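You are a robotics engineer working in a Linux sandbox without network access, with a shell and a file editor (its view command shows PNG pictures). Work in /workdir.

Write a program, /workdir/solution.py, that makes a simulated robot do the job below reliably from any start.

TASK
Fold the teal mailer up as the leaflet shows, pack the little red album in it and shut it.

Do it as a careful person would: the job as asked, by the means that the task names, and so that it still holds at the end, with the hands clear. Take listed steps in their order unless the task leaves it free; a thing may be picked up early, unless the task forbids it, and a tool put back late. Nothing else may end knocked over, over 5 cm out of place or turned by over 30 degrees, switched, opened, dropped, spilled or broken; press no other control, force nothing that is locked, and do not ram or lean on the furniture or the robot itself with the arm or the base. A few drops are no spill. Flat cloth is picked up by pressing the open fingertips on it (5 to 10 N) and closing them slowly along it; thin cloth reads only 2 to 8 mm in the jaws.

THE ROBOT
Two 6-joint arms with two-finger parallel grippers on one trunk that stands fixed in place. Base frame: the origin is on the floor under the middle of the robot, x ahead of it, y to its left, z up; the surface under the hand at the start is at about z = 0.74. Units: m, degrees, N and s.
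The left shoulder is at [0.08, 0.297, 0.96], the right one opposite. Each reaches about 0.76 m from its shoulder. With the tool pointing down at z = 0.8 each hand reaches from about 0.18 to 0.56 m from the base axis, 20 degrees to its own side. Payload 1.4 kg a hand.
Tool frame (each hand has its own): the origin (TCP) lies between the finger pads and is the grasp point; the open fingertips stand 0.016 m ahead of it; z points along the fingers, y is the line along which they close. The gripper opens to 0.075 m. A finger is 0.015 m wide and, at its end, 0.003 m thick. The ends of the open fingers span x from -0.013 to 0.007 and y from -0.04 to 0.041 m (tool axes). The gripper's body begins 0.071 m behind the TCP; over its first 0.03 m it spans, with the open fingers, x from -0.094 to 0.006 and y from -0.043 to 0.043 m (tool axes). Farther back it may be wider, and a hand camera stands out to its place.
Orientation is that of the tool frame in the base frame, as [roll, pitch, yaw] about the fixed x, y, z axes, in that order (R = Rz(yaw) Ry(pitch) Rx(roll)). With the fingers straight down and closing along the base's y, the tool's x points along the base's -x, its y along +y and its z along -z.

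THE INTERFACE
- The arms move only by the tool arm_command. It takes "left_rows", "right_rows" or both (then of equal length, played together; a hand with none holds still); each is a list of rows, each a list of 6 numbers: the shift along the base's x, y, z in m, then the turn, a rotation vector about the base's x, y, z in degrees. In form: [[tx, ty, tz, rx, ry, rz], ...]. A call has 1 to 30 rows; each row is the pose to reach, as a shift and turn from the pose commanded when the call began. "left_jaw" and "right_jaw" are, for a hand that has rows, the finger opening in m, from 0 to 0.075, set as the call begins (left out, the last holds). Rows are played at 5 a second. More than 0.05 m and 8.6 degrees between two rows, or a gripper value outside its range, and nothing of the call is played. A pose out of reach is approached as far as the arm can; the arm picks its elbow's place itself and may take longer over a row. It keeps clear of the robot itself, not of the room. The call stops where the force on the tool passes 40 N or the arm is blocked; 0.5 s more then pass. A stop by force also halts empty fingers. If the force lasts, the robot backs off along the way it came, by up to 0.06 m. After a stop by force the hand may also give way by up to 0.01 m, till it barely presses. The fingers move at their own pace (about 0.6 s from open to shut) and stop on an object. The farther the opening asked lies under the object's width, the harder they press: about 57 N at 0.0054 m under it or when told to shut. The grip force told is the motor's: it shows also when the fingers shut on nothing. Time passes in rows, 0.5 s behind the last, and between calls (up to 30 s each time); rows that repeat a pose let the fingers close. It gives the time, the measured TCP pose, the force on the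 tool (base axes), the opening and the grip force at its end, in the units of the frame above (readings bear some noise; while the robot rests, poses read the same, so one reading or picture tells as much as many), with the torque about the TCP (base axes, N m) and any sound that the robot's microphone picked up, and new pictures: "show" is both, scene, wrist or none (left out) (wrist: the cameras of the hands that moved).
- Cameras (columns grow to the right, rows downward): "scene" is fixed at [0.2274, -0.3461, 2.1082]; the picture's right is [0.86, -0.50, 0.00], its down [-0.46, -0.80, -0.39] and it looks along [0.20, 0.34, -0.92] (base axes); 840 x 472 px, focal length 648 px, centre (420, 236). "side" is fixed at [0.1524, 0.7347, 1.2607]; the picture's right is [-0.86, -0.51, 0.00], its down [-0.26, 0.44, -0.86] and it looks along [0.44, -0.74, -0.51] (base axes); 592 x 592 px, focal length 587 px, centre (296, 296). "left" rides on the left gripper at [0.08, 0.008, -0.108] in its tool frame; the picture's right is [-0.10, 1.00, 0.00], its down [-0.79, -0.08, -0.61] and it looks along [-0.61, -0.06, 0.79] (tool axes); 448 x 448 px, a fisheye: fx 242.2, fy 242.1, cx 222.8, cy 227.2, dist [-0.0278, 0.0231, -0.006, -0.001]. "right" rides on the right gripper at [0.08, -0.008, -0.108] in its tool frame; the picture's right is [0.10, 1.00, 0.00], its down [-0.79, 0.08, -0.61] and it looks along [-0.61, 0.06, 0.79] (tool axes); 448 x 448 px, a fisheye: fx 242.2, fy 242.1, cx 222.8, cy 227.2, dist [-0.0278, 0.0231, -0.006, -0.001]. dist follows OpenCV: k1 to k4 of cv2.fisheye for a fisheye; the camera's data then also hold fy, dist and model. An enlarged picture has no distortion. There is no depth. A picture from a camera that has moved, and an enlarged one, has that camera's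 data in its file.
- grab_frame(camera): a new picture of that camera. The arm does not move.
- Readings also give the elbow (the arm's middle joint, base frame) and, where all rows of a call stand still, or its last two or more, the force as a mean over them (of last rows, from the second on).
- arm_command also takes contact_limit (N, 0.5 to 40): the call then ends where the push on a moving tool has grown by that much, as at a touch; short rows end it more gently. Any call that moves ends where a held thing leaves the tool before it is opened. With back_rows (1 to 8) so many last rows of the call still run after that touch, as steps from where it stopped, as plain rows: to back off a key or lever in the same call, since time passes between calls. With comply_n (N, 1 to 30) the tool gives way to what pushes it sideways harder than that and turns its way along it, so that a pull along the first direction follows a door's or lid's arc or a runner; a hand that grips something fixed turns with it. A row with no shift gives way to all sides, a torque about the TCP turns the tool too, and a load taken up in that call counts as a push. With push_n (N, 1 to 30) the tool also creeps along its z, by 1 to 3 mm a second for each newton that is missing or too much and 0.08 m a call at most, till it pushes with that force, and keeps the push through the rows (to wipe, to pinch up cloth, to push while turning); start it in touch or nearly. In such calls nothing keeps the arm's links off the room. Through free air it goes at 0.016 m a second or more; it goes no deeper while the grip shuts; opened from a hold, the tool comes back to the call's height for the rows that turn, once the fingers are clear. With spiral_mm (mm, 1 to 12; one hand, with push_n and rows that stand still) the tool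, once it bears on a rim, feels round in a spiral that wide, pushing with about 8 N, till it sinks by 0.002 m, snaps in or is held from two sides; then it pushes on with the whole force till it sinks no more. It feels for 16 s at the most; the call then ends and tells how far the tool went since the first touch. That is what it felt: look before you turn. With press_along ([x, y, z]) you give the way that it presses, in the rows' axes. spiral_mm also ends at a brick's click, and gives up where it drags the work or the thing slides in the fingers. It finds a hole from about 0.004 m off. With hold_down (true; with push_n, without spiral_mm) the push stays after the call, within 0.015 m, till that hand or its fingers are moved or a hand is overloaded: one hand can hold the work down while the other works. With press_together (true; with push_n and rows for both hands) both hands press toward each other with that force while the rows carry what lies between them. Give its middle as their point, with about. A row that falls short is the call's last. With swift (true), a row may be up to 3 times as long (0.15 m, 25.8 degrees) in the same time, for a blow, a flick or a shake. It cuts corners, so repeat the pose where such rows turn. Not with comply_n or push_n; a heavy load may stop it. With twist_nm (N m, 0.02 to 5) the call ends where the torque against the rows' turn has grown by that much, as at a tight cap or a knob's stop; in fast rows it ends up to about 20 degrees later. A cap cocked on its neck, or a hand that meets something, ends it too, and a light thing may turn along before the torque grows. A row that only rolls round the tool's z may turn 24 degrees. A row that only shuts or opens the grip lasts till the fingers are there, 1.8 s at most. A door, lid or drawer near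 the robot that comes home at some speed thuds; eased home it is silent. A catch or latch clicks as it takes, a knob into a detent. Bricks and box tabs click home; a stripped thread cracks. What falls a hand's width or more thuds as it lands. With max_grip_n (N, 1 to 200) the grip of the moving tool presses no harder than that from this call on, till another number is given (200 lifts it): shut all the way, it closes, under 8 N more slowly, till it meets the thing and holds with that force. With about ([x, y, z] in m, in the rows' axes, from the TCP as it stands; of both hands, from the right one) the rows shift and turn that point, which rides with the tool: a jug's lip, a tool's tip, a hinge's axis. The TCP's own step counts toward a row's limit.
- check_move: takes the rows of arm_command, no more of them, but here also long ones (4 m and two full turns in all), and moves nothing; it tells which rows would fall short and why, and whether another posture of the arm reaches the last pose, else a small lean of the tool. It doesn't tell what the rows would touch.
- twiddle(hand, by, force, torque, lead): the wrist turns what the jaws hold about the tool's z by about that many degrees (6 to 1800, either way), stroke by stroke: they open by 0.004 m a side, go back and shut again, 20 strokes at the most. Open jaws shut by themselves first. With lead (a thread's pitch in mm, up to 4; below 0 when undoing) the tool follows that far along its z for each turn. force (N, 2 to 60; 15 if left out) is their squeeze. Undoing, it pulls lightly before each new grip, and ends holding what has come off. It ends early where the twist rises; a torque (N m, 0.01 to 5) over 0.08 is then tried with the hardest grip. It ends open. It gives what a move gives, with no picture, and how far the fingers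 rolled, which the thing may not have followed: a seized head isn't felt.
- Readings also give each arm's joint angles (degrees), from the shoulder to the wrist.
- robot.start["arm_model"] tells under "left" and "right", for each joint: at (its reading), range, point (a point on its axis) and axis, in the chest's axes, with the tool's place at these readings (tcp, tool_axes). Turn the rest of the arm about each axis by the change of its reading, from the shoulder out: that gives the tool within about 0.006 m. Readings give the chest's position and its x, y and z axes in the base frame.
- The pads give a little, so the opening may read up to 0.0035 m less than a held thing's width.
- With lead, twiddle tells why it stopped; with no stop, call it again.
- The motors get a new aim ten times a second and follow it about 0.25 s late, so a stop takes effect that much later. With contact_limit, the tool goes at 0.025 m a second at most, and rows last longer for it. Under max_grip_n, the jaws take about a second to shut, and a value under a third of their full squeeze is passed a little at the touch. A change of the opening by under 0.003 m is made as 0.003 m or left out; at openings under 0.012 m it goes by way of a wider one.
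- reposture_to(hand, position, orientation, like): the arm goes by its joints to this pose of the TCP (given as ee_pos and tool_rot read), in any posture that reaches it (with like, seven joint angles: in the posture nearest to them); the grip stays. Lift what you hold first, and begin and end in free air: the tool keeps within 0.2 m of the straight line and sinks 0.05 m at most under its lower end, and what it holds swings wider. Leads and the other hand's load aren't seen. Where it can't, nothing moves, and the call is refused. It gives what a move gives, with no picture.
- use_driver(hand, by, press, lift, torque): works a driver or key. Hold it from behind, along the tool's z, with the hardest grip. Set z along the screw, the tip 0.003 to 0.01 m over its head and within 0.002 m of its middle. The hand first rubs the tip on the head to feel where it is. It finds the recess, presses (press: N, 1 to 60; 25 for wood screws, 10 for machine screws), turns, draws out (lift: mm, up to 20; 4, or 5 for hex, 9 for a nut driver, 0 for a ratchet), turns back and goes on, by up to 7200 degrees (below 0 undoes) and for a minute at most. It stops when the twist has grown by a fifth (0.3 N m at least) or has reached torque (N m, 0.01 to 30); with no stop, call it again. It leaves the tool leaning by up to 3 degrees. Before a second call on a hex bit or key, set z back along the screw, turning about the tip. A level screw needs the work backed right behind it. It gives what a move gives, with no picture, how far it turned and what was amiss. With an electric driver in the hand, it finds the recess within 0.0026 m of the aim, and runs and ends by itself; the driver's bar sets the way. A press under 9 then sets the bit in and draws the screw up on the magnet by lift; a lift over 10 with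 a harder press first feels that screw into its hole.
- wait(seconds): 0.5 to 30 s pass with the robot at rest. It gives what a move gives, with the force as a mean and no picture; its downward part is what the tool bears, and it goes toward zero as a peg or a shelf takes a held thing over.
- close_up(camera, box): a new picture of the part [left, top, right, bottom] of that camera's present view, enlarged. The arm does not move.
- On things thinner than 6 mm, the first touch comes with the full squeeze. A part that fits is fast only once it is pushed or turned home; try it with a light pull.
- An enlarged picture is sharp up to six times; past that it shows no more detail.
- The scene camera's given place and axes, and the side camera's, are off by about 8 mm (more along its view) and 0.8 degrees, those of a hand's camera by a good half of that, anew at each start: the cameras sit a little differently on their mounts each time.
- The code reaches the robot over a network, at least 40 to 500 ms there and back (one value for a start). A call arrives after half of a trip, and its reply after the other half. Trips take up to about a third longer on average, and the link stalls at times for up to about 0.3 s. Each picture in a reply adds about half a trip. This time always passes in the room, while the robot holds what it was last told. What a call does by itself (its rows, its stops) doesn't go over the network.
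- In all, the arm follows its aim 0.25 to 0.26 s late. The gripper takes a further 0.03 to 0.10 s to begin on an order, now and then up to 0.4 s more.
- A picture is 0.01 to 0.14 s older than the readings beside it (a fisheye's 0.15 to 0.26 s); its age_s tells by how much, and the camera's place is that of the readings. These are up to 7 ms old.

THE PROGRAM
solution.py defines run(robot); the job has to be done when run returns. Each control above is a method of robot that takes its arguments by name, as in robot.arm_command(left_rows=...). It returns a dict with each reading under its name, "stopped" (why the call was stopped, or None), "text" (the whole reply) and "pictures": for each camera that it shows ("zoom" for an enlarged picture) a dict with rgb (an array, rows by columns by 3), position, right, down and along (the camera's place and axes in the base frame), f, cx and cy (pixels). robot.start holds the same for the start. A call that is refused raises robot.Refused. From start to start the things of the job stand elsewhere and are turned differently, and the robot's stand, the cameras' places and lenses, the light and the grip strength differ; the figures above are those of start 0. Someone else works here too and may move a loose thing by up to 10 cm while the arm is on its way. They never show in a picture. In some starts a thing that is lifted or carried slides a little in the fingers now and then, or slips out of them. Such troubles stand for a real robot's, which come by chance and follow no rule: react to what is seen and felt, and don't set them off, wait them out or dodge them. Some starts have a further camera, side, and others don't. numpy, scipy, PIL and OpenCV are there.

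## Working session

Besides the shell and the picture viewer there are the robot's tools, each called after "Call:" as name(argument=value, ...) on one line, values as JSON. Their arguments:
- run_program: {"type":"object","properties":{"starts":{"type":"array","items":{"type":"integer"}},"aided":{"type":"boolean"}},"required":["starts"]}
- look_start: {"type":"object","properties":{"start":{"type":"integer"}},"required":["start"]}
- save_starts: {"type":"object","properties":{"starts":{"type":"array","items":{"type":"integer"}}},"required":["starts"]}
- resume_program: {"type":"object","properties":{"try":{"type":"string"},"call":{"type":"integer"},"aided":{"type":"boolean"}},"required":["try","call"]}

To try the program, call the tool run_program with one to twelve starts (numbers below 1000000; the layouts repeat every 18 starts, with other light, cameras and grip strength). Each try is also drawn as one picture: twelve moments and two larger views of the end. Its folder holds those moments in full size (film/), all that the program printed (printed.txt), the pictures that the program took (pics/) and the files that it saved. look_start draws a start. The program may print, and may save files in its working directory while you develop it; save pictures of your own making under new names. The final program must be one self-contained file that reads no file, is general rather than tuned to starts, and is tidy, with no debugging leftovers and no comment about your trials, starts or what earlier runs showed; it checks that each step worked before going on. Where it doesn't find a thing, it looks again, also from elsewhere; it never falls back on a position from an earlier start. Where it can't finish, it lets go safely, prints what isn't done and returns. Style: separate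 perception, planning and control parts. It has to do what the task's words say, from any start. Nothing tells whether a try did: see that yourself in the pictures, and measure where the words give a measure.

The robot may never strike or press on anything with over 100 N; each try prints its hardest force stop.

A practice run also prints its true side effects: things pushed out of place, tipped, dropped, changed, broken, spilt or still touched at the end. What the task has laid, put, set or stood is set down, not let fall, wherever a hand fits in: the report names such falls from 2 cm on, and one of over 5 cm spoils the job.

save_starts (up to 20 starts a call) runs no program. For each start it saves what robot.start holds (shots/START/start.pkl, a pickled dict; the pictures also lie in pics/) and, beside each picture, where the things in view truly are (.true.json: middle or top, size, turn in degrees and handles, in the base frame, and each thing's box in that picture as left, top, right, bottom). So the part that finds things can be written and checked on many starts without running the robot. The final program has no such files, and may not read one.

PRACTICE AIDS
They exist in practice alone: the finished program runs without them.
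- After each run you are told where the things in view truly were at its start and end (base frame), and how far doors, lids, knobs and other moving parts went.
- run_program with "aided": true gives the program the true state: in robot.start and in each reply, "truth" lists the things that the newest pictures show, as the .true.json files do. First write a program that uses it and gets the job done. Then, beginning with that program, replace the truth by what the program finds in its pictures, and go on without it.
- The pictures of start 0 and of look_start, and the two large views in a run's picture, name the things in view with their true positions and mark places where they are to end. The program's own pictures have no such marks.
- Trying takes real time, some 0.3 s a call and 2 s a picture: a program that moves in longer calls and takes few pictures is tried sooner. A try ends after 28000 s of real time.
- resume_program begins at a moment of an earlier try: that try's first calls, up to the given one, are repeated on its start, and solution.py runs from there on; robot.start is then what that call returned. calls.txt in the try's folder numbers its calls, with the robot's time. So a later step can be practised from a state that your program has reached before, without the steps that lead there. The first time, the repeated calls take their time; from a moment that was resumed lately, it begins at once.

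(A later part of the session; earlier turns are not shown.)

View /tmp/a.png

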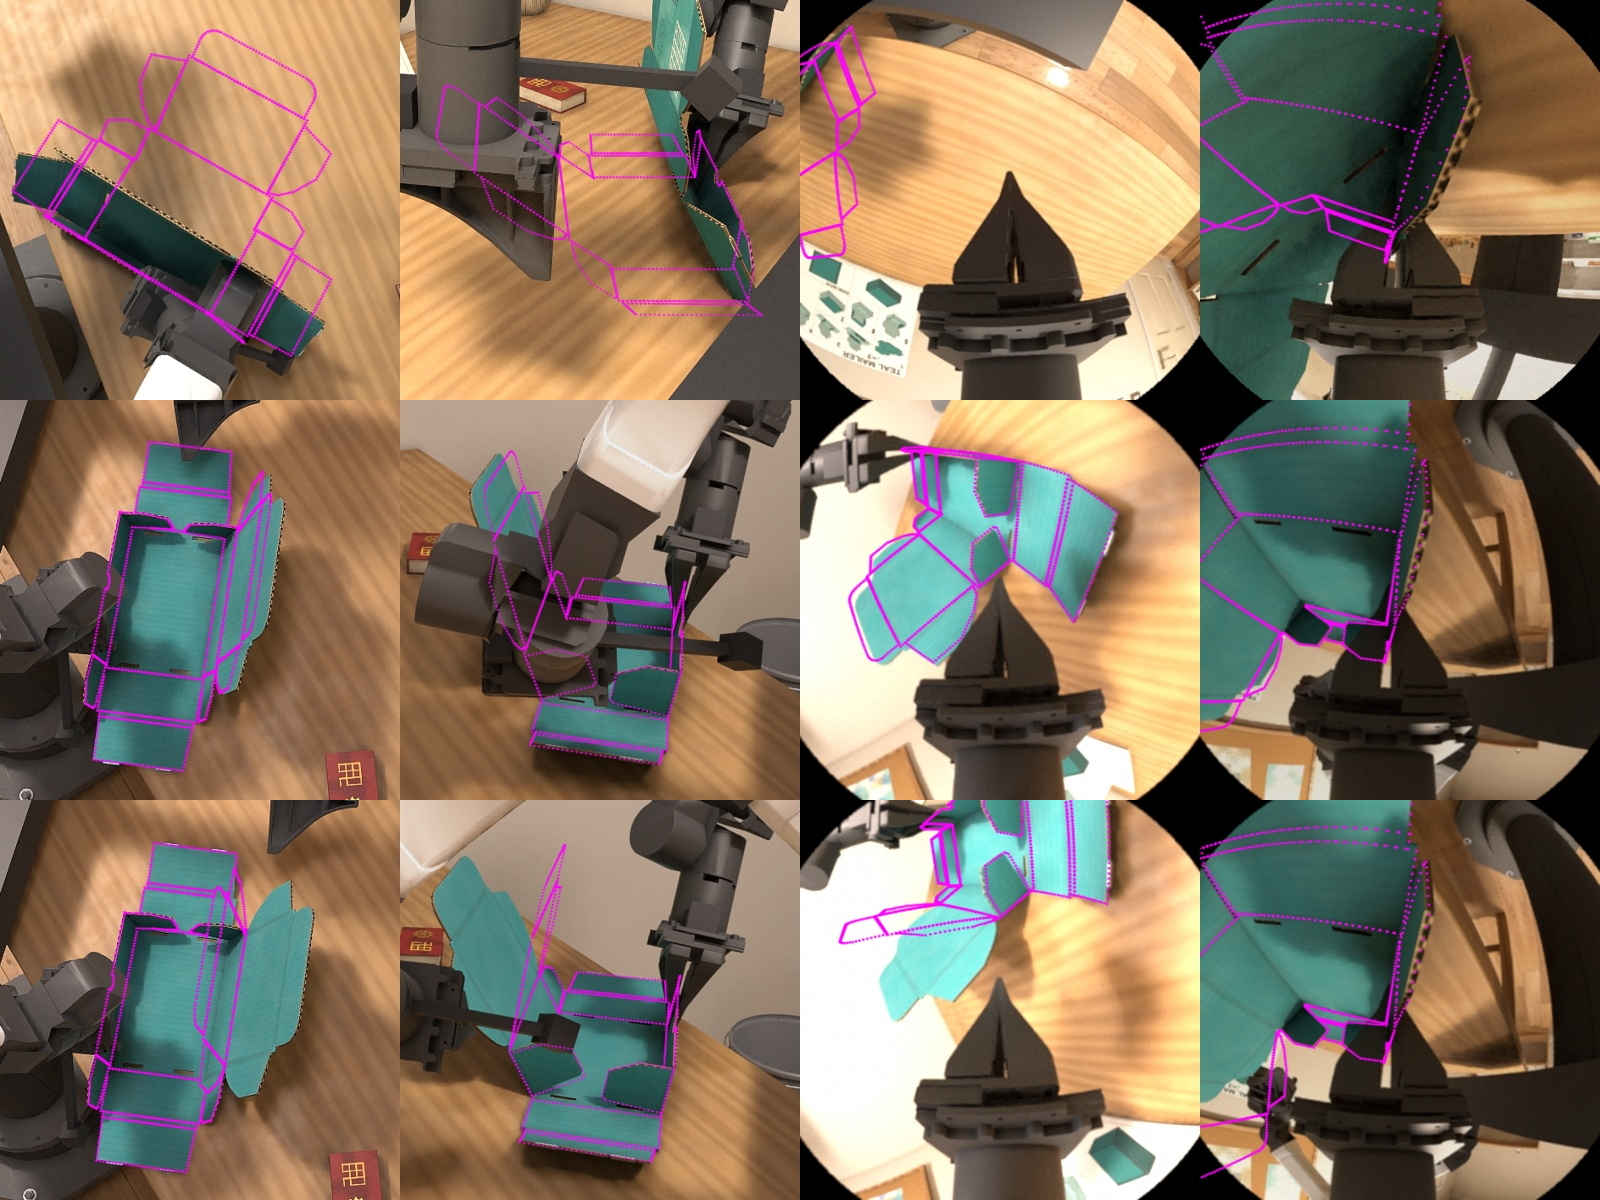

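```bash
cd /workdir; python - <<'E'
import cv2,numpy as np
a=[cv2.imread(f'/workdir/runs/{f}') for f in ('083_start14/look_0202.jpg','083_start14/look_0224.jpg')]
W=max(x.shape[1] for x in a)
cv2.imwrite('/tmp/a.png',cv2.resize(np.vstack([np.pad(x,((0,0),(0,W-x.shape[1]),(0,0))) for x in a]),None,fx=.8,fy=.8,interpolation=cv2.INTER_AREA))
E
sed -n 190,204p runs/083_start14/calls.txt | cut -c1-200; ls runs/083_start14/film; grep -l back_over runs/0*/printed.txt runs/0*/notes.txt 2>/dev/null| tail -5
```

```text
190 338.0 s close_up
191 338.3 s grab_frame
192 338.5 s grab_frame
193 344.6 s arm_command
194 365.3 s wait
195 367.9 s arm_command
196 370.0 s arm_command
197 371.4 s arm_command
198 372.9 s arm_command
199 373.1 s close_up
200 373.3 s close_up
201 373.5 s grab_frame
202 373.9 s grab_frame
203 378.2 s arm_command
204 379.4 s arm_command
00_0s.png
01_29s.png
02_52s.png
03_84s.png
04_107s.png
05_142s.png
06_171s.png
07_218s.png
08_261s.png
09_338s.png
10_410s.png
11_496s.png
runs/034_start14/notes.txt
runs/039_start14/notes.txt
```

View /tmp/a.png

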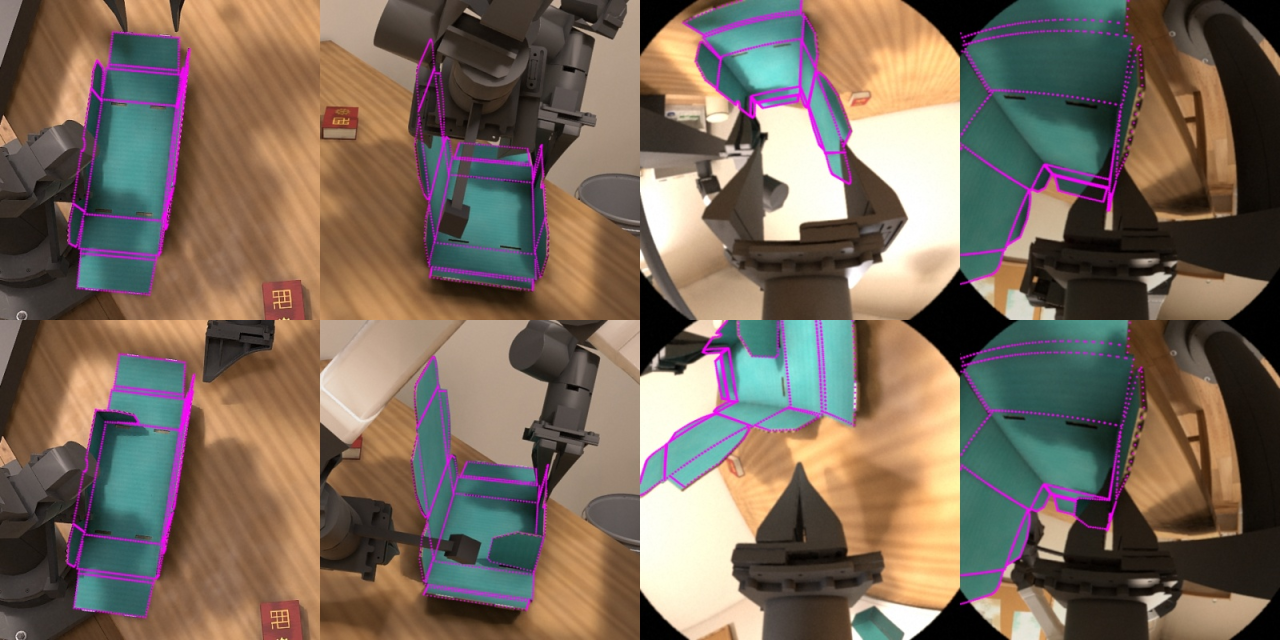

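```bash
cd /workdir; for r in 039 040 041 042 043 044 045 046 047 048 049 050; do f=$(ls runs/${r}_*/notes.txt 2>/dev/null); [ -n "$f" ] && grep -l "nudge\|ear" $f; done; grep -h -A3 "nudge" runs/0[3-6]*/notes.txt | cut -c1-200 | head -50
```

```text
runs/039_start14/notes.txt
runs/040_start14/notes.txt
runs/042_start14/notes.txt
runs/043_start14/notes.txt
runs/046_start14/notes.txt
runs/047_start14/notes.txt
runs/048_start14/notes.txt
[118] nudge l [-85.4  59.1  41. ] e=[-9. -6. -4.] F=[-3.  3. -0.] w=0.0 
       bw=80 fw=78 lbe=90 lfe=81 lwt=15 rfe=-12 [3. 3. 1.] -2 0
       bw=69 fw=78 lbe=86 lfe=81 lwt=15 rfe=-12 [5. 6. 2.] -3 0
=== ears at call 121
--
[118] nudge l [-110.6   54.9  102.4] e=[-3. -3. -2.] F=[-0.  3. -1.] w=0.0 
       bw=92 fw=83 lbe=86 lfe=81 llw=4 lwt=15 l=2 rfe=-12 [0. 0. 7.] 0 5
       bw=81 fw=78 lbe=86 lfe=81 llw=2 lwt=15 rfe=-12 [0. 0. 2.] 0 0
=== ears at call 121
```

```bash
cd /workdir; cut -c1-160 runs/040_start14/notes.txt | head -40; cut -c1-160 runs/042_start14/notes.txt | head -30; tail -32 runs/039_start14/notes.txt | cut -c1-160
```

```text
[112] ear l [-63.1  35.4  29.3] e=[-0. -1. -1.] F=[-0.  0.  1.] w=0.0 
       bw=74 fw=78 lbe=129 lfe=81 lwt=15 rfe=-12 [0. 0. 1.] 0 0
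       bw=74 fw=78 lbe=69 lfe=81 lwt=15 rfe=-12 [0. 0. 2.] 0 0
=== ears at call 115
       bw=74 fw=79 lbe=69 lfe=81 liw=6 low=23 lwt=26 rfe=-12 [-1.  4.  3.] 0 1
       bw=74 fw=86 lbe=69 lfe=81 liw=6 low=24 lwt=26 rfe=-12 [-2.  1.  2.] 0 0
       bw=71 fw=86 lbe=83 lfe=87 liw=7 low=73 lwt=27 rfe=-12 [0. 0. 1.] 0 0
       bw=71 fw=86 lbe=87 lfe=88 liw=5 low=82 lwt=23 rfe=-12 [0. 0. 1.] 0 0
=== flap raised at call 128
[129] over l [-73.2 -14.8  46.7] e=[ 2. -2.  1.] F=[-3. -2.  3.] w=52.0 
       bw=72 fw=86 lbe=99 lfe=91 liw=35 low=90 lwt=53 rfe=-12 [0. 0. 1.] 0 0
[132] down l [-74.9 -14.4  35.8] e=[ 2. -1.  3.] F=[-1. -2.  5.] w=45.1 
       bw=72 fw=86 lbe=95 lfe=91 liw=77 low=90 lwt=38 rfe=-12 [ 1. -0.  1.] 0 0
[135] down l [-79.  -14.7  36.4] e=[ 1.  0. 11.] F=[-5. -3. 12.] w=34.0 
       bw=73 fw=86 lbe=92 lfe=91 liw=101 low=90 lwt=26 rfe=-12 [ 1. -0.  1.] 0 0
=== straddle at call 137
       bw=74 fw=86 lbe=89 lfe=90 liw=111 low=90 lwt=25 rfe=-12 [ 1. -0.  1.] 0 0
[141] squeeze l [-86.  -13.6  35. ] e=[ 4.  2. 15.] F=[-2. -2. 18.] w=23.7 
       bw=76 fw=86 lbe=89 lfe=90 liw=114 low=90 lwt=30 rfe=-12 [ 1. -0.  1.] 0 0
=== squeeze at call 143
       bw=77 fw=86 lbe=89 lfe=89 liw=108 low=89 lwt=37 rfe=-12 [ 1. -0.  1.] 0 0
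[113] ear l [-55.1  51.3  32.3] e=[2. 7. 3.] F=[-1. -1.  1.] w=0.0 
       bw=66 fw=78 lbe=144 lfe=81 lwt=15 rfe=-12 [0. 1. 1.] 0 0
       bw=66 fw=78 lbe=86 lfe=81 lwt=15 rfe=-12 [0. 1. 1.] 0 0
[118] nudge l [-85.4  59.1  41. ] e=[-9. -6. -4.] F=[-3.  3. -0.] w=0.0 
       bw=80 fw=78 lbe=90 lfe=81 lwt=15 rfe=-12 [3. 3. 1.] -2 0
       bw=69 fw=78 lbe=86 lfe=81 lwt=15 rfe=-12 [5. 6. 2.] -3 0
=== ears at call 121
       bw=69 fw=80 lbe=86 lfe=81 liw=6 low=23 lwt=26 rfe=-12 [-3. -1.  4.] 2 2
       bw=69 fw=85 lbe=86 lfe=81 liw=6 low=25 lwt=26 rfe=-12 [-2.  1.  2.] 1 0
       bw=69 fw=85 lbe=86 lfe=87 liw=6 low=75 lwt=25 rfe=-12 [0. 0. 1.] 0 0
       bw=69 fw=85 lbe=86 lfe=88 liw=5 low=83 lwt=22 rfe=-12 [0. 0. 1.] 0 0
=== flap raised at call 134
[135] over l [-74.3 -13.6  45.4] e=[ 1. -1. -0.] F=[-3. -3.  5.] w=52.0 
       bw=69 fw=85 lbe=99 lfe=99 liw=46 low=91 lwt=44 rfe=-12 [0. 0. 1.] 0 0
[138] down l [-74.9 -13.2  37.5] e=[2. 1. 5.] F=[-4. -1.  9.] w=45.1 
       bw=69 fw=85 lbe=95 lfe=108 liw=84 low=92 lwt=27 rfe=-12 [0. 0. 1.] 0 0
[141] down l [-78.  -13.4  39. ] e=[ 2.  2. 14.] F=[-7. -4. 14.] w=36.1 
       bw=70 fw=85 lbe=93 lfe=103 liw=104 low=91 lwt=16 rfe=-12 [0. 0. 1.] 0 0
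=== straddle at call 143
       bw=71 fw=85 lbe=90 lfe=90 liw=109 low=90 lwt=16 rfe=-12 [0. 0. 1.] 0 0
[147] squeeze l [-82.5 -12.5  38.2] e=[ 7.  3. 18.] F=[-1. -1. 20.] w=32.4 
       bw=72 fw=85 lbe=89 lfe=90 liw=111 low=90 lwt=17 rfe=-12 [0. 0. 1.] 0 0
=== squeeze at call 149
       bw=73 fw=85 lbe=89 lfe=89 liw=109 low=89 lwt=20 rfe=-12 [0. 0. 1.] 0 0
       bw=31 fw=72 lfe=-10 low=2 rfe=-12 [-10.  13.   5.] 0 2
=== turned at call 84
[87] wing l [-91.4 151.6  59.8] e=[-2. -4. -4.] F=[ 1. -0.  0.] w=2.1 
       bw=36 fw=73 llw=2 low=2 lwt=15 l=-3 rfe=-12 [-11.  11.   5.] 0 2
=== wing at call 89
[91] over l [-97.9  21.3 106. ] e=[-8.  7. -1.] F=[-2.  5. -1.] w=2.1 
[91] over r [ 34.5 -41.1  98.1] e=[ 1. -9. -7.] F=[ 3. -6. -2.] w=2.5 
       bw=136 fw=56 lbe=-3 lfe=-10 llw=-2 lwt=15 l=3 rfe=-12 [-13.  10.  48.] 5 25
       bw=138 fw=55 lbe=-6 lfe=-10 lwt=15 l=3 rfe=-12 [-15.  13.  49.] 5 26
=== back_over at call 97
       bw=81 fw=78 lfe=-10 rfe=-12 [-8. -1.  2.] 1 0
=== walls at call 102
       bw=80 fw=78 lfe=-10 lwt=15 rfe=-12 [-11.  -6.   2.] 1 0
[107] ear l [-67.1 -42.9  28.2] e=[-1. -8. -4.] F=[-2.  1.  2.] w=0.0 
       bw=80 fw=78 lfe=150 lwt=15 rfe=-12 [1. 3. 2.] -1 0
       bw=80 fw=78 lfe=82 lwt=15 rfe=-12 [1. 3. 2.] -1 0
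[112] ear l [-63.4  46.2  29.8] e=[-2.  8. -1.] F=[-3. -2.  1.] w=0.0 
       bw=80 fw=78 lbe=22 lfe=82 llw=93 lwt=15 rfe=-12 [15. 15.  2.] -5 1
       bw=81 fw=77 lbe=22 lfe=81 llw=49 lwt=15 rfe=-12 [12. 16.  2.] -4 0
=== ears at call 115
```

```bash
cd /workdir; tail -12 runs/080_start14/notes.txt | cut -c1-200; sed -n 163,235p dev/old/ops.py
```

```text
[324] stop l [-1.2 66.5 44.2] e=[-1. -2. -3.] F=[ 1.  5. -0.] w=0.0 
       bw=91 fw=91 liw=88 llw=88 low=90 lwt=91 l=67 rfe=90 riw=92 rlw=88 row=90 rwt=88 tf=127 [-2. -2.  1.] 1 0
=== tuck in at call 325
       bw=91 fw=90 liw=88 llw=88 low=90 lwt=91 l=70 rfe=90 riw=92 rlw=88 row=90 rwt=88 tf=102 [-0. -7.  1.] 1 0
       bw=91 fw=90 liw=88 llw=88 low=90 lwt=91 l=70 rfe=90 riw=92 rlw=88 row=90 rwt=88 tf=102 [-0. -7.  1.] 1 0
=== tuck released at call 330
    travel right cost 0.8
[333] lid r [  3.9 -33.4  53.1] e=[ 4. -2. -3.] F=[-0. -0.  9.] w=0.0 
       bw=91 fw=90 liw=88 llw=89 low=90 lwt=91 l=91 rfe=90 riw=92 rlw=89 row=90 rwt=88 tf=88 [0. 0. 1.] 0 0
       bw=91 fw=90 liw=88 llw=89 low=90 lwt=91 l=91 rfe=90 riw=92 rlw=89 row=90 rwt=88 tf=88 [0. 0. 1.] 0 0
       bw=91 fw=90 liw=88 llw=89 low=90 lwt=91 l=91 rfe=90 riw=92 rlw=89 row=90 rwt=88 tf=88 [0. 0. 1.] 0 0
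=== shut at call 340
    b.do(h,G(72),jaw=0.04,hold=0); b.do(h,G(28),step=0.012); b.do(h,G(28),jaw=0.0,hold=4); b.do(h,G(28,8)); b.say('hold',h); sync(b)
def album(b):
    t=b.truth['little red album']; return np.array(t['centre'][:2]),t['yaw']
def slide_album(b,to):
    h='right'; c,_=album(b)
    def pose(c,z,F=(0,0,0)):
        d=c-BASE[h][:2]; a=az(d); R=tool(lean,a,a+180); return np.array([*c,0.74+z/1000])-R@TIP,R,np.array(F,float)
    r=max(np.linalg.norm(x-BASE[h][:2]) for x in (c,np.array(to))); lean=np.interp(r,[0.46,0.70],[10,62])
    b.do(h,pose(c,70),jaw=0.0,turn=8); b.do(h,[pose(c,22),pose(c,22,(0,0,-6))],step=0.012); b.say('on album',h)
    b.do(h,pose(np.array(to),22,(*(2.5*unit(to-c)),-6)),step=0.012); b.do(h,[pose(np.array(to),22),pose(np.array(to),90)],step=0.015)
    b.call('grab_frame',camera='scene')
    if DRY(b): b.truth['little red album']['centre']=[*to,0.75]
    note('   album',album(b))
def pack(b):
    h='right'; c,yaw=album(b)
    R=max((tool(0,0,yaw+s) for s in (90,-90)),key=lambda R:margin(h,np.array([*c,0.76]),R))
    G=lambda z:(np.array([*c,0.74+z/1000])-R@TIP,R)
    b.do(h,G(70),jaw=0.075,turn=8); b.do(h,G(6),step=0.012); b.do(h,G(6),jaw=0.0,hold=6,max_grip_n=25); b.say('album',h)
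    z=b.loc(h)[2]; Q=lambda z,F=0:b.P(0,-3,z,tool(0,0,0),F=(0,0,-F))
    b.do(h,[G(85),b.P(220,-10,85,tool(0,0,0)),Q(85)],turn=8); b.do(h,[Q(z+3),Q(z+3,4)],step=0.012); b.say('down',h)
    b.do(h,Q(z+3),jaw=0.064,hold=3); b.do(h,[Q(75),b.P(200,-20,110,tool(0,0,-20))],max_grip_n=200); sync(b); note('   album',(b.M.T@(b.truth['little red album']['centre']-b.c)*1000).round()); b.mark('packed')
def lid_axes(l): c,s=cs(l); return np.array([0,59,54.8]),np.array([0,-s,c]),np.array([0,-c,-s])
def wing_pinch(b,h,w,l=0,U=28,V=80,g=42,back=0,F=(0,0,0)):
    k=SIDE[h]; o,v,n=lid_axes(l); X=np.array([k,0,0.]); u=X*cs(w)[0]+n*cs(w)[1]; cg,sg=cs(g)
    return b.P(*(o+82*X+V*v+U*u),frame(-cg*v-sg*u,cg*u-sg*v),np.array([0,0,back/1000]),F)
def twist(b,end=38):
    W=lambda *a,**k:{h:wing_pinch(b,h,*a,**k) for h in HANDS}; look=lambda:b.look((0,20,90),170)
    b.go(**W(0,back=70),jaw=dict(left=0.05,right=0.05),turn=8,hold=0); b.go(**W(0),step=0.015); b.settle(*HANDS); b.go(**W(0),jaw=dict(left=0,right=0),hold=4)
    for h in HANDS: b.say('wing',h)
    b.go(**carry(b,(0.45,0.0),-90,lambda t:W(0)),step=0.012); look(); b.mark('carried')
    b.go(**{h:[wing_pinch(b,h,w,l) for w,l in ((20,0),(40,3),(60,7),(80,11),(96,15))] for h in HANDS},turn=7); look()
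    b.go(**{h:[wing_pinch(b,h,96,l) for l in (23,31,end)] for h in HANDS},turn=4); look()
    b.mark('swung'); b.go(**W(93,end),jaw=dict(left=0.036,right=0.036),hold=3); look(); b.go(**W(90,end,back=60),step=0.015); look(); b.mailer(); b.mark('wings in')
def rim(b,h,F=12):
    R=mtool(h,62,180,270); k=SIDE[h]
    b.do(h,[b.P(k*150,-40,120,R),b.P(k*89,-25,75,R)],jaw=0.0,turn=8,hold=0); b.do(h,[b.P(k*89,-25,58,R),b.P(k*89,-25,58,R,F=(0,0,-F))],step=0.01); b.say('rim',h)
def tuck_push(b,t,l,s,F=0,x=0):
    o,v,n=lid_axes(l); d=v*cs(t)[0]+n*cs(t)[1]; m=-v*cs(t)[1]+n*cs(t)[0]
    return b.P(*(o+114.4*v+s*d-4*m+[x,0,0]),tool(np.interp(t+l,[50,170],[15,50]),120,-60),F=F*m)
def tuck_in(b,l0,l=56):
    h='right'; look=lambda:b.look((0,-20,70),130)
    p,R,_=tuck_push(b,-40,l0,40); b.do(h,[b.P(140,-30,210,b.M.T@R),(p,R)],turn=8,hold=0,jaw=0.0)
    b.do(h,[tuck_push(b,0,a,34,1) for a in np.linspace(l0,l,3)],step=0.008); look(); b.mailer()
    b.do(h,[tuck_push(b,t,l,34,1+t/60) for t in (15,30,45)],step=0.008); look()
    b.do(h,[tuck_push(b,t,l,33,1+t/60) for t in (60,80)],step=0.008); look()
    b.do(h,[tuck_push(b,t,l,31,3) for t in (100,118)],step=0.008); look(); b.mark('tuck folded')
    b.do(h,[tuck_push(b,115,a,28,3) for a in np.linspace(l,77,4)[1:]],step=0.008); b.say('tuck',h); look()
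    b.do(h,b.P(0,-95,85,tool(45,120,-60))); look(); b.mark('tuck in')

def wedge(b,l,t,tb,W,s,X=45,lean=20,F=(0,0,0)):
    """right hand astride the tuck's crease; the front finger on the tuck at angle t, s from the crease"""
    o,v,n=lid_axes(l); d=v*cs(t)[0]+n*cs(t)[1]; m=-v*cs(t)[1]+n*cs(t)[0]
    return b.P(*(o+114.4*v+s*d-1.5*m+[X,0,0]),rv([l+tb/2-90,0,0])@tool(lean,180,0),pad(W),F)
def on_lid(b,h,l,V,X,up=0,F=0,R=None):
    o,v,n=lid_axes(l); return b.P(*(o+V*v-(1.5+up)*n+[X,0,0]),mtool(h,40,180,270) if R is None else R,F=F*n)
def shut(b,l):
    h='right'; look=lambda:b.look((0,0,80),150); W=0.05
    b.do('left',(*b.des['left'],np.array([0,0,-4.])))
    b.do(h,wing_pinch(b,h,93,38),jaw=0.036,hold=3); b.do(h,wing_pinch(b,h,90,38,back=60),step=0.015); look(); b.mailer()
    if not DRY(b): l=ang(b,'lid')
    b.shape.update(l=l)
    p,R,_=wedge(b,l,-25,110,W,38); b.do(h,[(p+b.M@[0.08,-0.03,0.06],R),(p+[0,0,0.04],R),(p,R)],jaw=W,turn=8); b.settle(h); look()
    b.do(h,[wedge(b,l,t,110,W,s) for t,s in ((0,38),(25,38),(50,38))],step=0.008); b.say('wedge',h,pad(W)); look()
    b.do(h,[wedge(b,l,t,110,W,s) for t,s in ((75,37),(100,36))],step=0.008); b.say('wedge',h,pad(W)); look(); b.mark('tuck bent')
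    W=0.031; b.do(h,wedge(b,l,118,118,W,29),jaw=W,ramp=3); look(); b.mark('wedge')
    b.do('left',wing_pinch(b,'left',93,38),jaw=0.036,hold=3); b.do('left',wing_pinch(b,'left',90,38,back=70),step=0.015); look(); b.mailer()
    b.do(h,[wedge(b,a,118,118,W,29) for a in np.linspace(l,60,4)[1:]],step=0.008); look()
    b.do(h,[wedge(b,a,118,118,W,29) for a in (68,75)],step=0.008); b.say('swung',h,pad(W)); look(); b.mark('tuck entered')
def lid_clamp(b,h,l,V=68,X=62,U=1.5,g=55,W=0,back=0,up=1,F=(0,0,0)):
    """hand from the side across the lid's edge; with W the point given is the front finger's tip"""
    k=SIDE[h]; o,v,n=lid_axes(l); Xv=np.array([k,0,0.]); cg,sg=cs(g); R=frame(-cg*v-sg*Xv,up*(sg*v-cg*Xv))
    return b.P(*(o+X*Xv+V*v+U*n),R,np.array([-0.002,np.sign(R[:,1]@n)*W/2,0.016+back/1000]),F)
def wing_arc(b,h,w,s,W,l=0,**k): return lid_clamp(b,h,l,X=82+s*cs(w)[0]+1.5*cs(w)[1],U=s*cs(w)[1]-1.5*cs(w)[0],W=W,**k)
```

```bash
cd /workdir; sed -n '239,241p;287,337p;386,389p;412,434p' dev/old/ops.py
```

```text
def tuck_pinch(b,t,l,s=32,X=50,g=38,back=0):
    o,v,n=lid_axes(l); d=v*cs(t)[0]+n*cs(t)[1]; Xv=np.array([1.,0,0]); cg,sg=cs(g)
    return b.P(*(o+114.4*v+s*d+X*Xv),frame(-cg*d-sg*Xv,Xv),np.array([0,0,back/1000]))
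def lid_down(b,end=80):
    look=lambda:b.look((0,0,80),150); h='right'; b.shape.update(CLOSED,l=38,tf=0)
    b.do(h,wing_pinch(b,h,93,38),jaw=0.036,hold=3); b.do(h,wing_pinch(b,h,90,38,back=60),step=0.015,hold=0); b.resync(h); look(); b.mailer()
    l=38 if DRY(b) else ang(b,'lid')+b.truth['teal mailer']['tilt']; G=lambda l,t=0,**k:tuck_pinch(b,t,l,s=30,X=50,g=22,**k)
    travel(b,h,G(l,back=45),jaw=0.05); b.do(h,G(l),step=0.012); b.do(h,G(l),jaw=0.0,hold=4); b.do(h,(*G(l+1,-12)[:2],np.array([0,0,-2.5]))); b.say('tuck',h)
    b.do('left',wing_pinch(b,'left',93,38),jaw=0.036,hold=3); look(); b.do('left',wing_pinch(b,'left',90,38,back=55),step=0.015,hold=0); b.resync('left'); travel(b,'left',b.P(-150,20,110,tool(42,-5,-165)))
    b.shape.update(l=end); b.do(h,[(*G(a,-15)[:2],np.array([0,0,-2.5])) for a in np.linspace(l,end+3,5)[1:]],step=0.012,hold=15); look()
    b.do(h,G(60,-5),hold=0); b.do(h,G(60,-5),jaw=0.04,hold=3); b.do(h,G(57,back=50),step=0.015); look(); b.mailer(); b.mark('lid down')
def tuck_edge(b,l,t,th,F=0,N=0,a=20,up=0):
    """the fingers' sloping edges, th from the vertical, on the tuck's free edge; F toward the lid's hinge, N across the tuck"""
    o,v,n=lid_axes(l); d=v*cs(t)[0]+n*cs(t)[1]; m=-v*cs(t)[1]+n*cs(t)[0]; p=o+114.4*v+46.3*d; w=np.array([0,cs(th)[0],-cs(th)[1]])
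    return b.P(*(p-up*w),rv([0,20,0])@tool(37-th,90,-90),np.array([-0.008-0.00075*a,0,0.016-a/1000]),F*unit(o-p)+N*m)
def backstop(b,y=65,z=42,F=0): return b.P(0,y,z,tool(45,4,-160),F=(0,-F,-0.35*F))
def squeeze(b,ws):
    b.go(right=ws,left=[backstop(b,F=max(0,b.M[:,1]@w[2])) for w in ws],step=0.008); b.say('tip','right'); b.look((0,-20,80),130,('side',))
def tuck_paddle(b):
    h='right'; l0=ang(b,'lid'); E=lambda *a,**k:tuck_edge(b,*a,**k)
    b.shape.update(CLOSED,l=l0)
    travel(b,h,E(l0,0,45,up=25),jaw=0.02); travel(b,'left',backstop(b,85),jaw=0.0); b.go(**b.des); b.settle(*HANDS)
    b.do('left',backstop(b),step=0.01); b.say('stop','left'); b.look((0,-20,80),130); b.mailer()
    tuck_fold(b,l0)
def tuck_fold(b,l0):
    h='right'; E=lambda *a,**k:tuck_edge(b,*a,**k); run=lambda *ws:(b.shape.update(l=ws[-1][0],tf=ws[-1][1]),squeeze(b,[E(*w) for w in ws]))
    run((l0,0,45,0),(l0+5,0,45,3,1),(70,0,45,4,2),(88,0,48,5,3))
    run((87,15,48,6,5),(87,35,42,6,6)); b.mark('bent')
    run((80,30,40,7,1),(70,33,38,9))
    run((60,45,36,10))
    run((57,75,28,11))
    run((57,104,17,11)); b.mark('tuck folded')
    run((57,80,22,5),(57,55,25,0)); b.do(h,E(57,55,25,up=15)); b.look((0,-20,80),130); b.mailer(); b.mark('tuck free')
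def tuck_enter(b):
    h='right'; l=ang(b,'lid'); t=ang(b,'tuck flap'); R=rv([0,15,0])@tool(40,90,-30)
    T=lambda l,t,F=0,s=33,**k:tuck_at(b,l,t,s,F,R=R,**k)
    b.do('left',backstop(b,67)); travel(b,h,T(l,t,up=18),jaw=0.0); b.settle(h)
    def push(*ws):
        b.go(right=[T(*w) for w in ws],left=[backstop(b,F=0.7*w[2]*cs(180-w[0]-w[1])[0]) for w in ws],step=0.008); b.say('tip',h); b.say('stop','left'); b.look((0,-20,80),130,('side',))
    push((l,t,0),(l-3,t+18,3),(61,88,5.5))
    F=5.5
    for i in range(3):
        push((60,108,F))
        e=(b.M.T@(b.pose(h)[0]-b.des[h][0]-b.pose('left')[0]+b.des['left'][0]))[1]*1000; note('   gap error',e.round(1))
        if e>-2: break
        F+=min(1.5,-e*0.2)
    push((68,108,F),(77,106,F)); b.mark('tuck in')
    b.go(right=T(77,100,0,up=20),left=backstop(b,70)); b.look((0,-20,80),130); b.mailer(); b.mark('tuck released')
def press_lid(b):
    h='right'; L=lambda l,**k:on_lid(b,h,l,90,0,R=tool(20,150,-50),**k)
    b.do('left',backstop(b,90,60)); travel(b,h,L(72,up=15),jaw=0.0); b.do(h,[L(80,F=2),L(90,F=7)],step=0.008,hold=10); b.say('lid',h); b.look((0,-20,80),130,('side',)); b.call('wait',seconds=10)
    b.go(right=[L(90),L(80,up=50)],left=backstop(b,90,60)); b.look((0,-20,80),130); b.call('wait',seconds=30); b.look((0,-20,80),130,('side',)); b.mark('shut')
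import geom
from scipy.spatial import cKDTree
def astride(b,y,z,F=0,N=0,lean=15,W=0.046,X=10):
    """open jaws over the tuck's crease; the front fingertip at y,z"""
    R=rv([lean,0,0])@rv([0,22,0])@tool(0,0,0)
    return b.P(X,y,z,R,pad(W)*[1,-np.sign(R[1,1]),1],(0,F,-N))
def tuck_home(b):
    h='right'; W=0.042; A=lambda y,z,F,N,lean:astride(b,y,z,F,N,lean=lean,W=W,X=8)
    def push(*ws):
        b.go(right=[A(*w) for w in ws],left=[backstop(b,z=47,F=0.7*w[2]) for w in ws],step=0.008,turn=4); b.say('tip',h,pad(W)); b.say('stop','left'); b.look((0,-20,80),130,('side',))
    push((-52,62,3,4,14))
    push((-58,58,2,5,7))
    push((-68,56,0,8,2)); b.mark('tuck in')
    b.go(right=[A(-68,60,0,0,2),A(-75,110,0,0,2)],left=backstop(b,80,47),step=0.012); b.look((0,-20,80),130); b.call('wait',seconds=30); b.look((0,-20,80),130); b.mailer(); b.mark('tuck released')
def corner(b,l,t,F=0,N=0,lean=22,W=0.034,X=8,off=(0,0)):
    o,v,n=lid_axes(l); d=v*cs(t)[0]+n*cs(t)[1]; m=-v*cs(t)[1]+n*cs(t)[0]
    s=W*1000*cs(lean+90-l)[1]/cs(t)[1]; p=o+114.4*v-1.5*(n+m)/(1+m@n)+s*d
    return astride(b,p[1]+off[0],p[2]+off[1]+2,F*m[1]+N*n[1],-F*m[2]-N*n[2],lean,W,X)
def tuck_enter5(b):
    h='right'; b.look((0,-20,80),130); b.mailer(); W=0.034; C=lambda *a,**k:corner(b,*a,**k)
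    def push(*ws):
        b.go(right=[C(*w) for w in ws],left=[backstop(b,68,47,F=0.7*w[2]) for w in ws],step=0.008); b.say('tip',h,pad(W)); b.say('stop','left'); b.look((0,-20,80),130,('side',))
    b.do(h,C(47,75,off=(-4,6)),jaw=W)
    push((47,75,0),(50,95,2,1),(58,110,4,1))
    push((66,112,4.5,1.5))
    push((73,108,5,2))
    push((80,100,5,3)); b.mark('tuck in')
    b.go(right=[C(80,95,0,3,off=(-8,0))],jaw=dict(right=0.05),left=backstop(b,70,47)); b.look((0,-20,80),130,('side',))
    b.go(right=C(80,95,off=(-20,40)),left=backstop(b,90,60)); b.look((0,-20,80),130); b.mailer(); b.mark('tuck released'); b.shape.update(l=70,tf=100)
```

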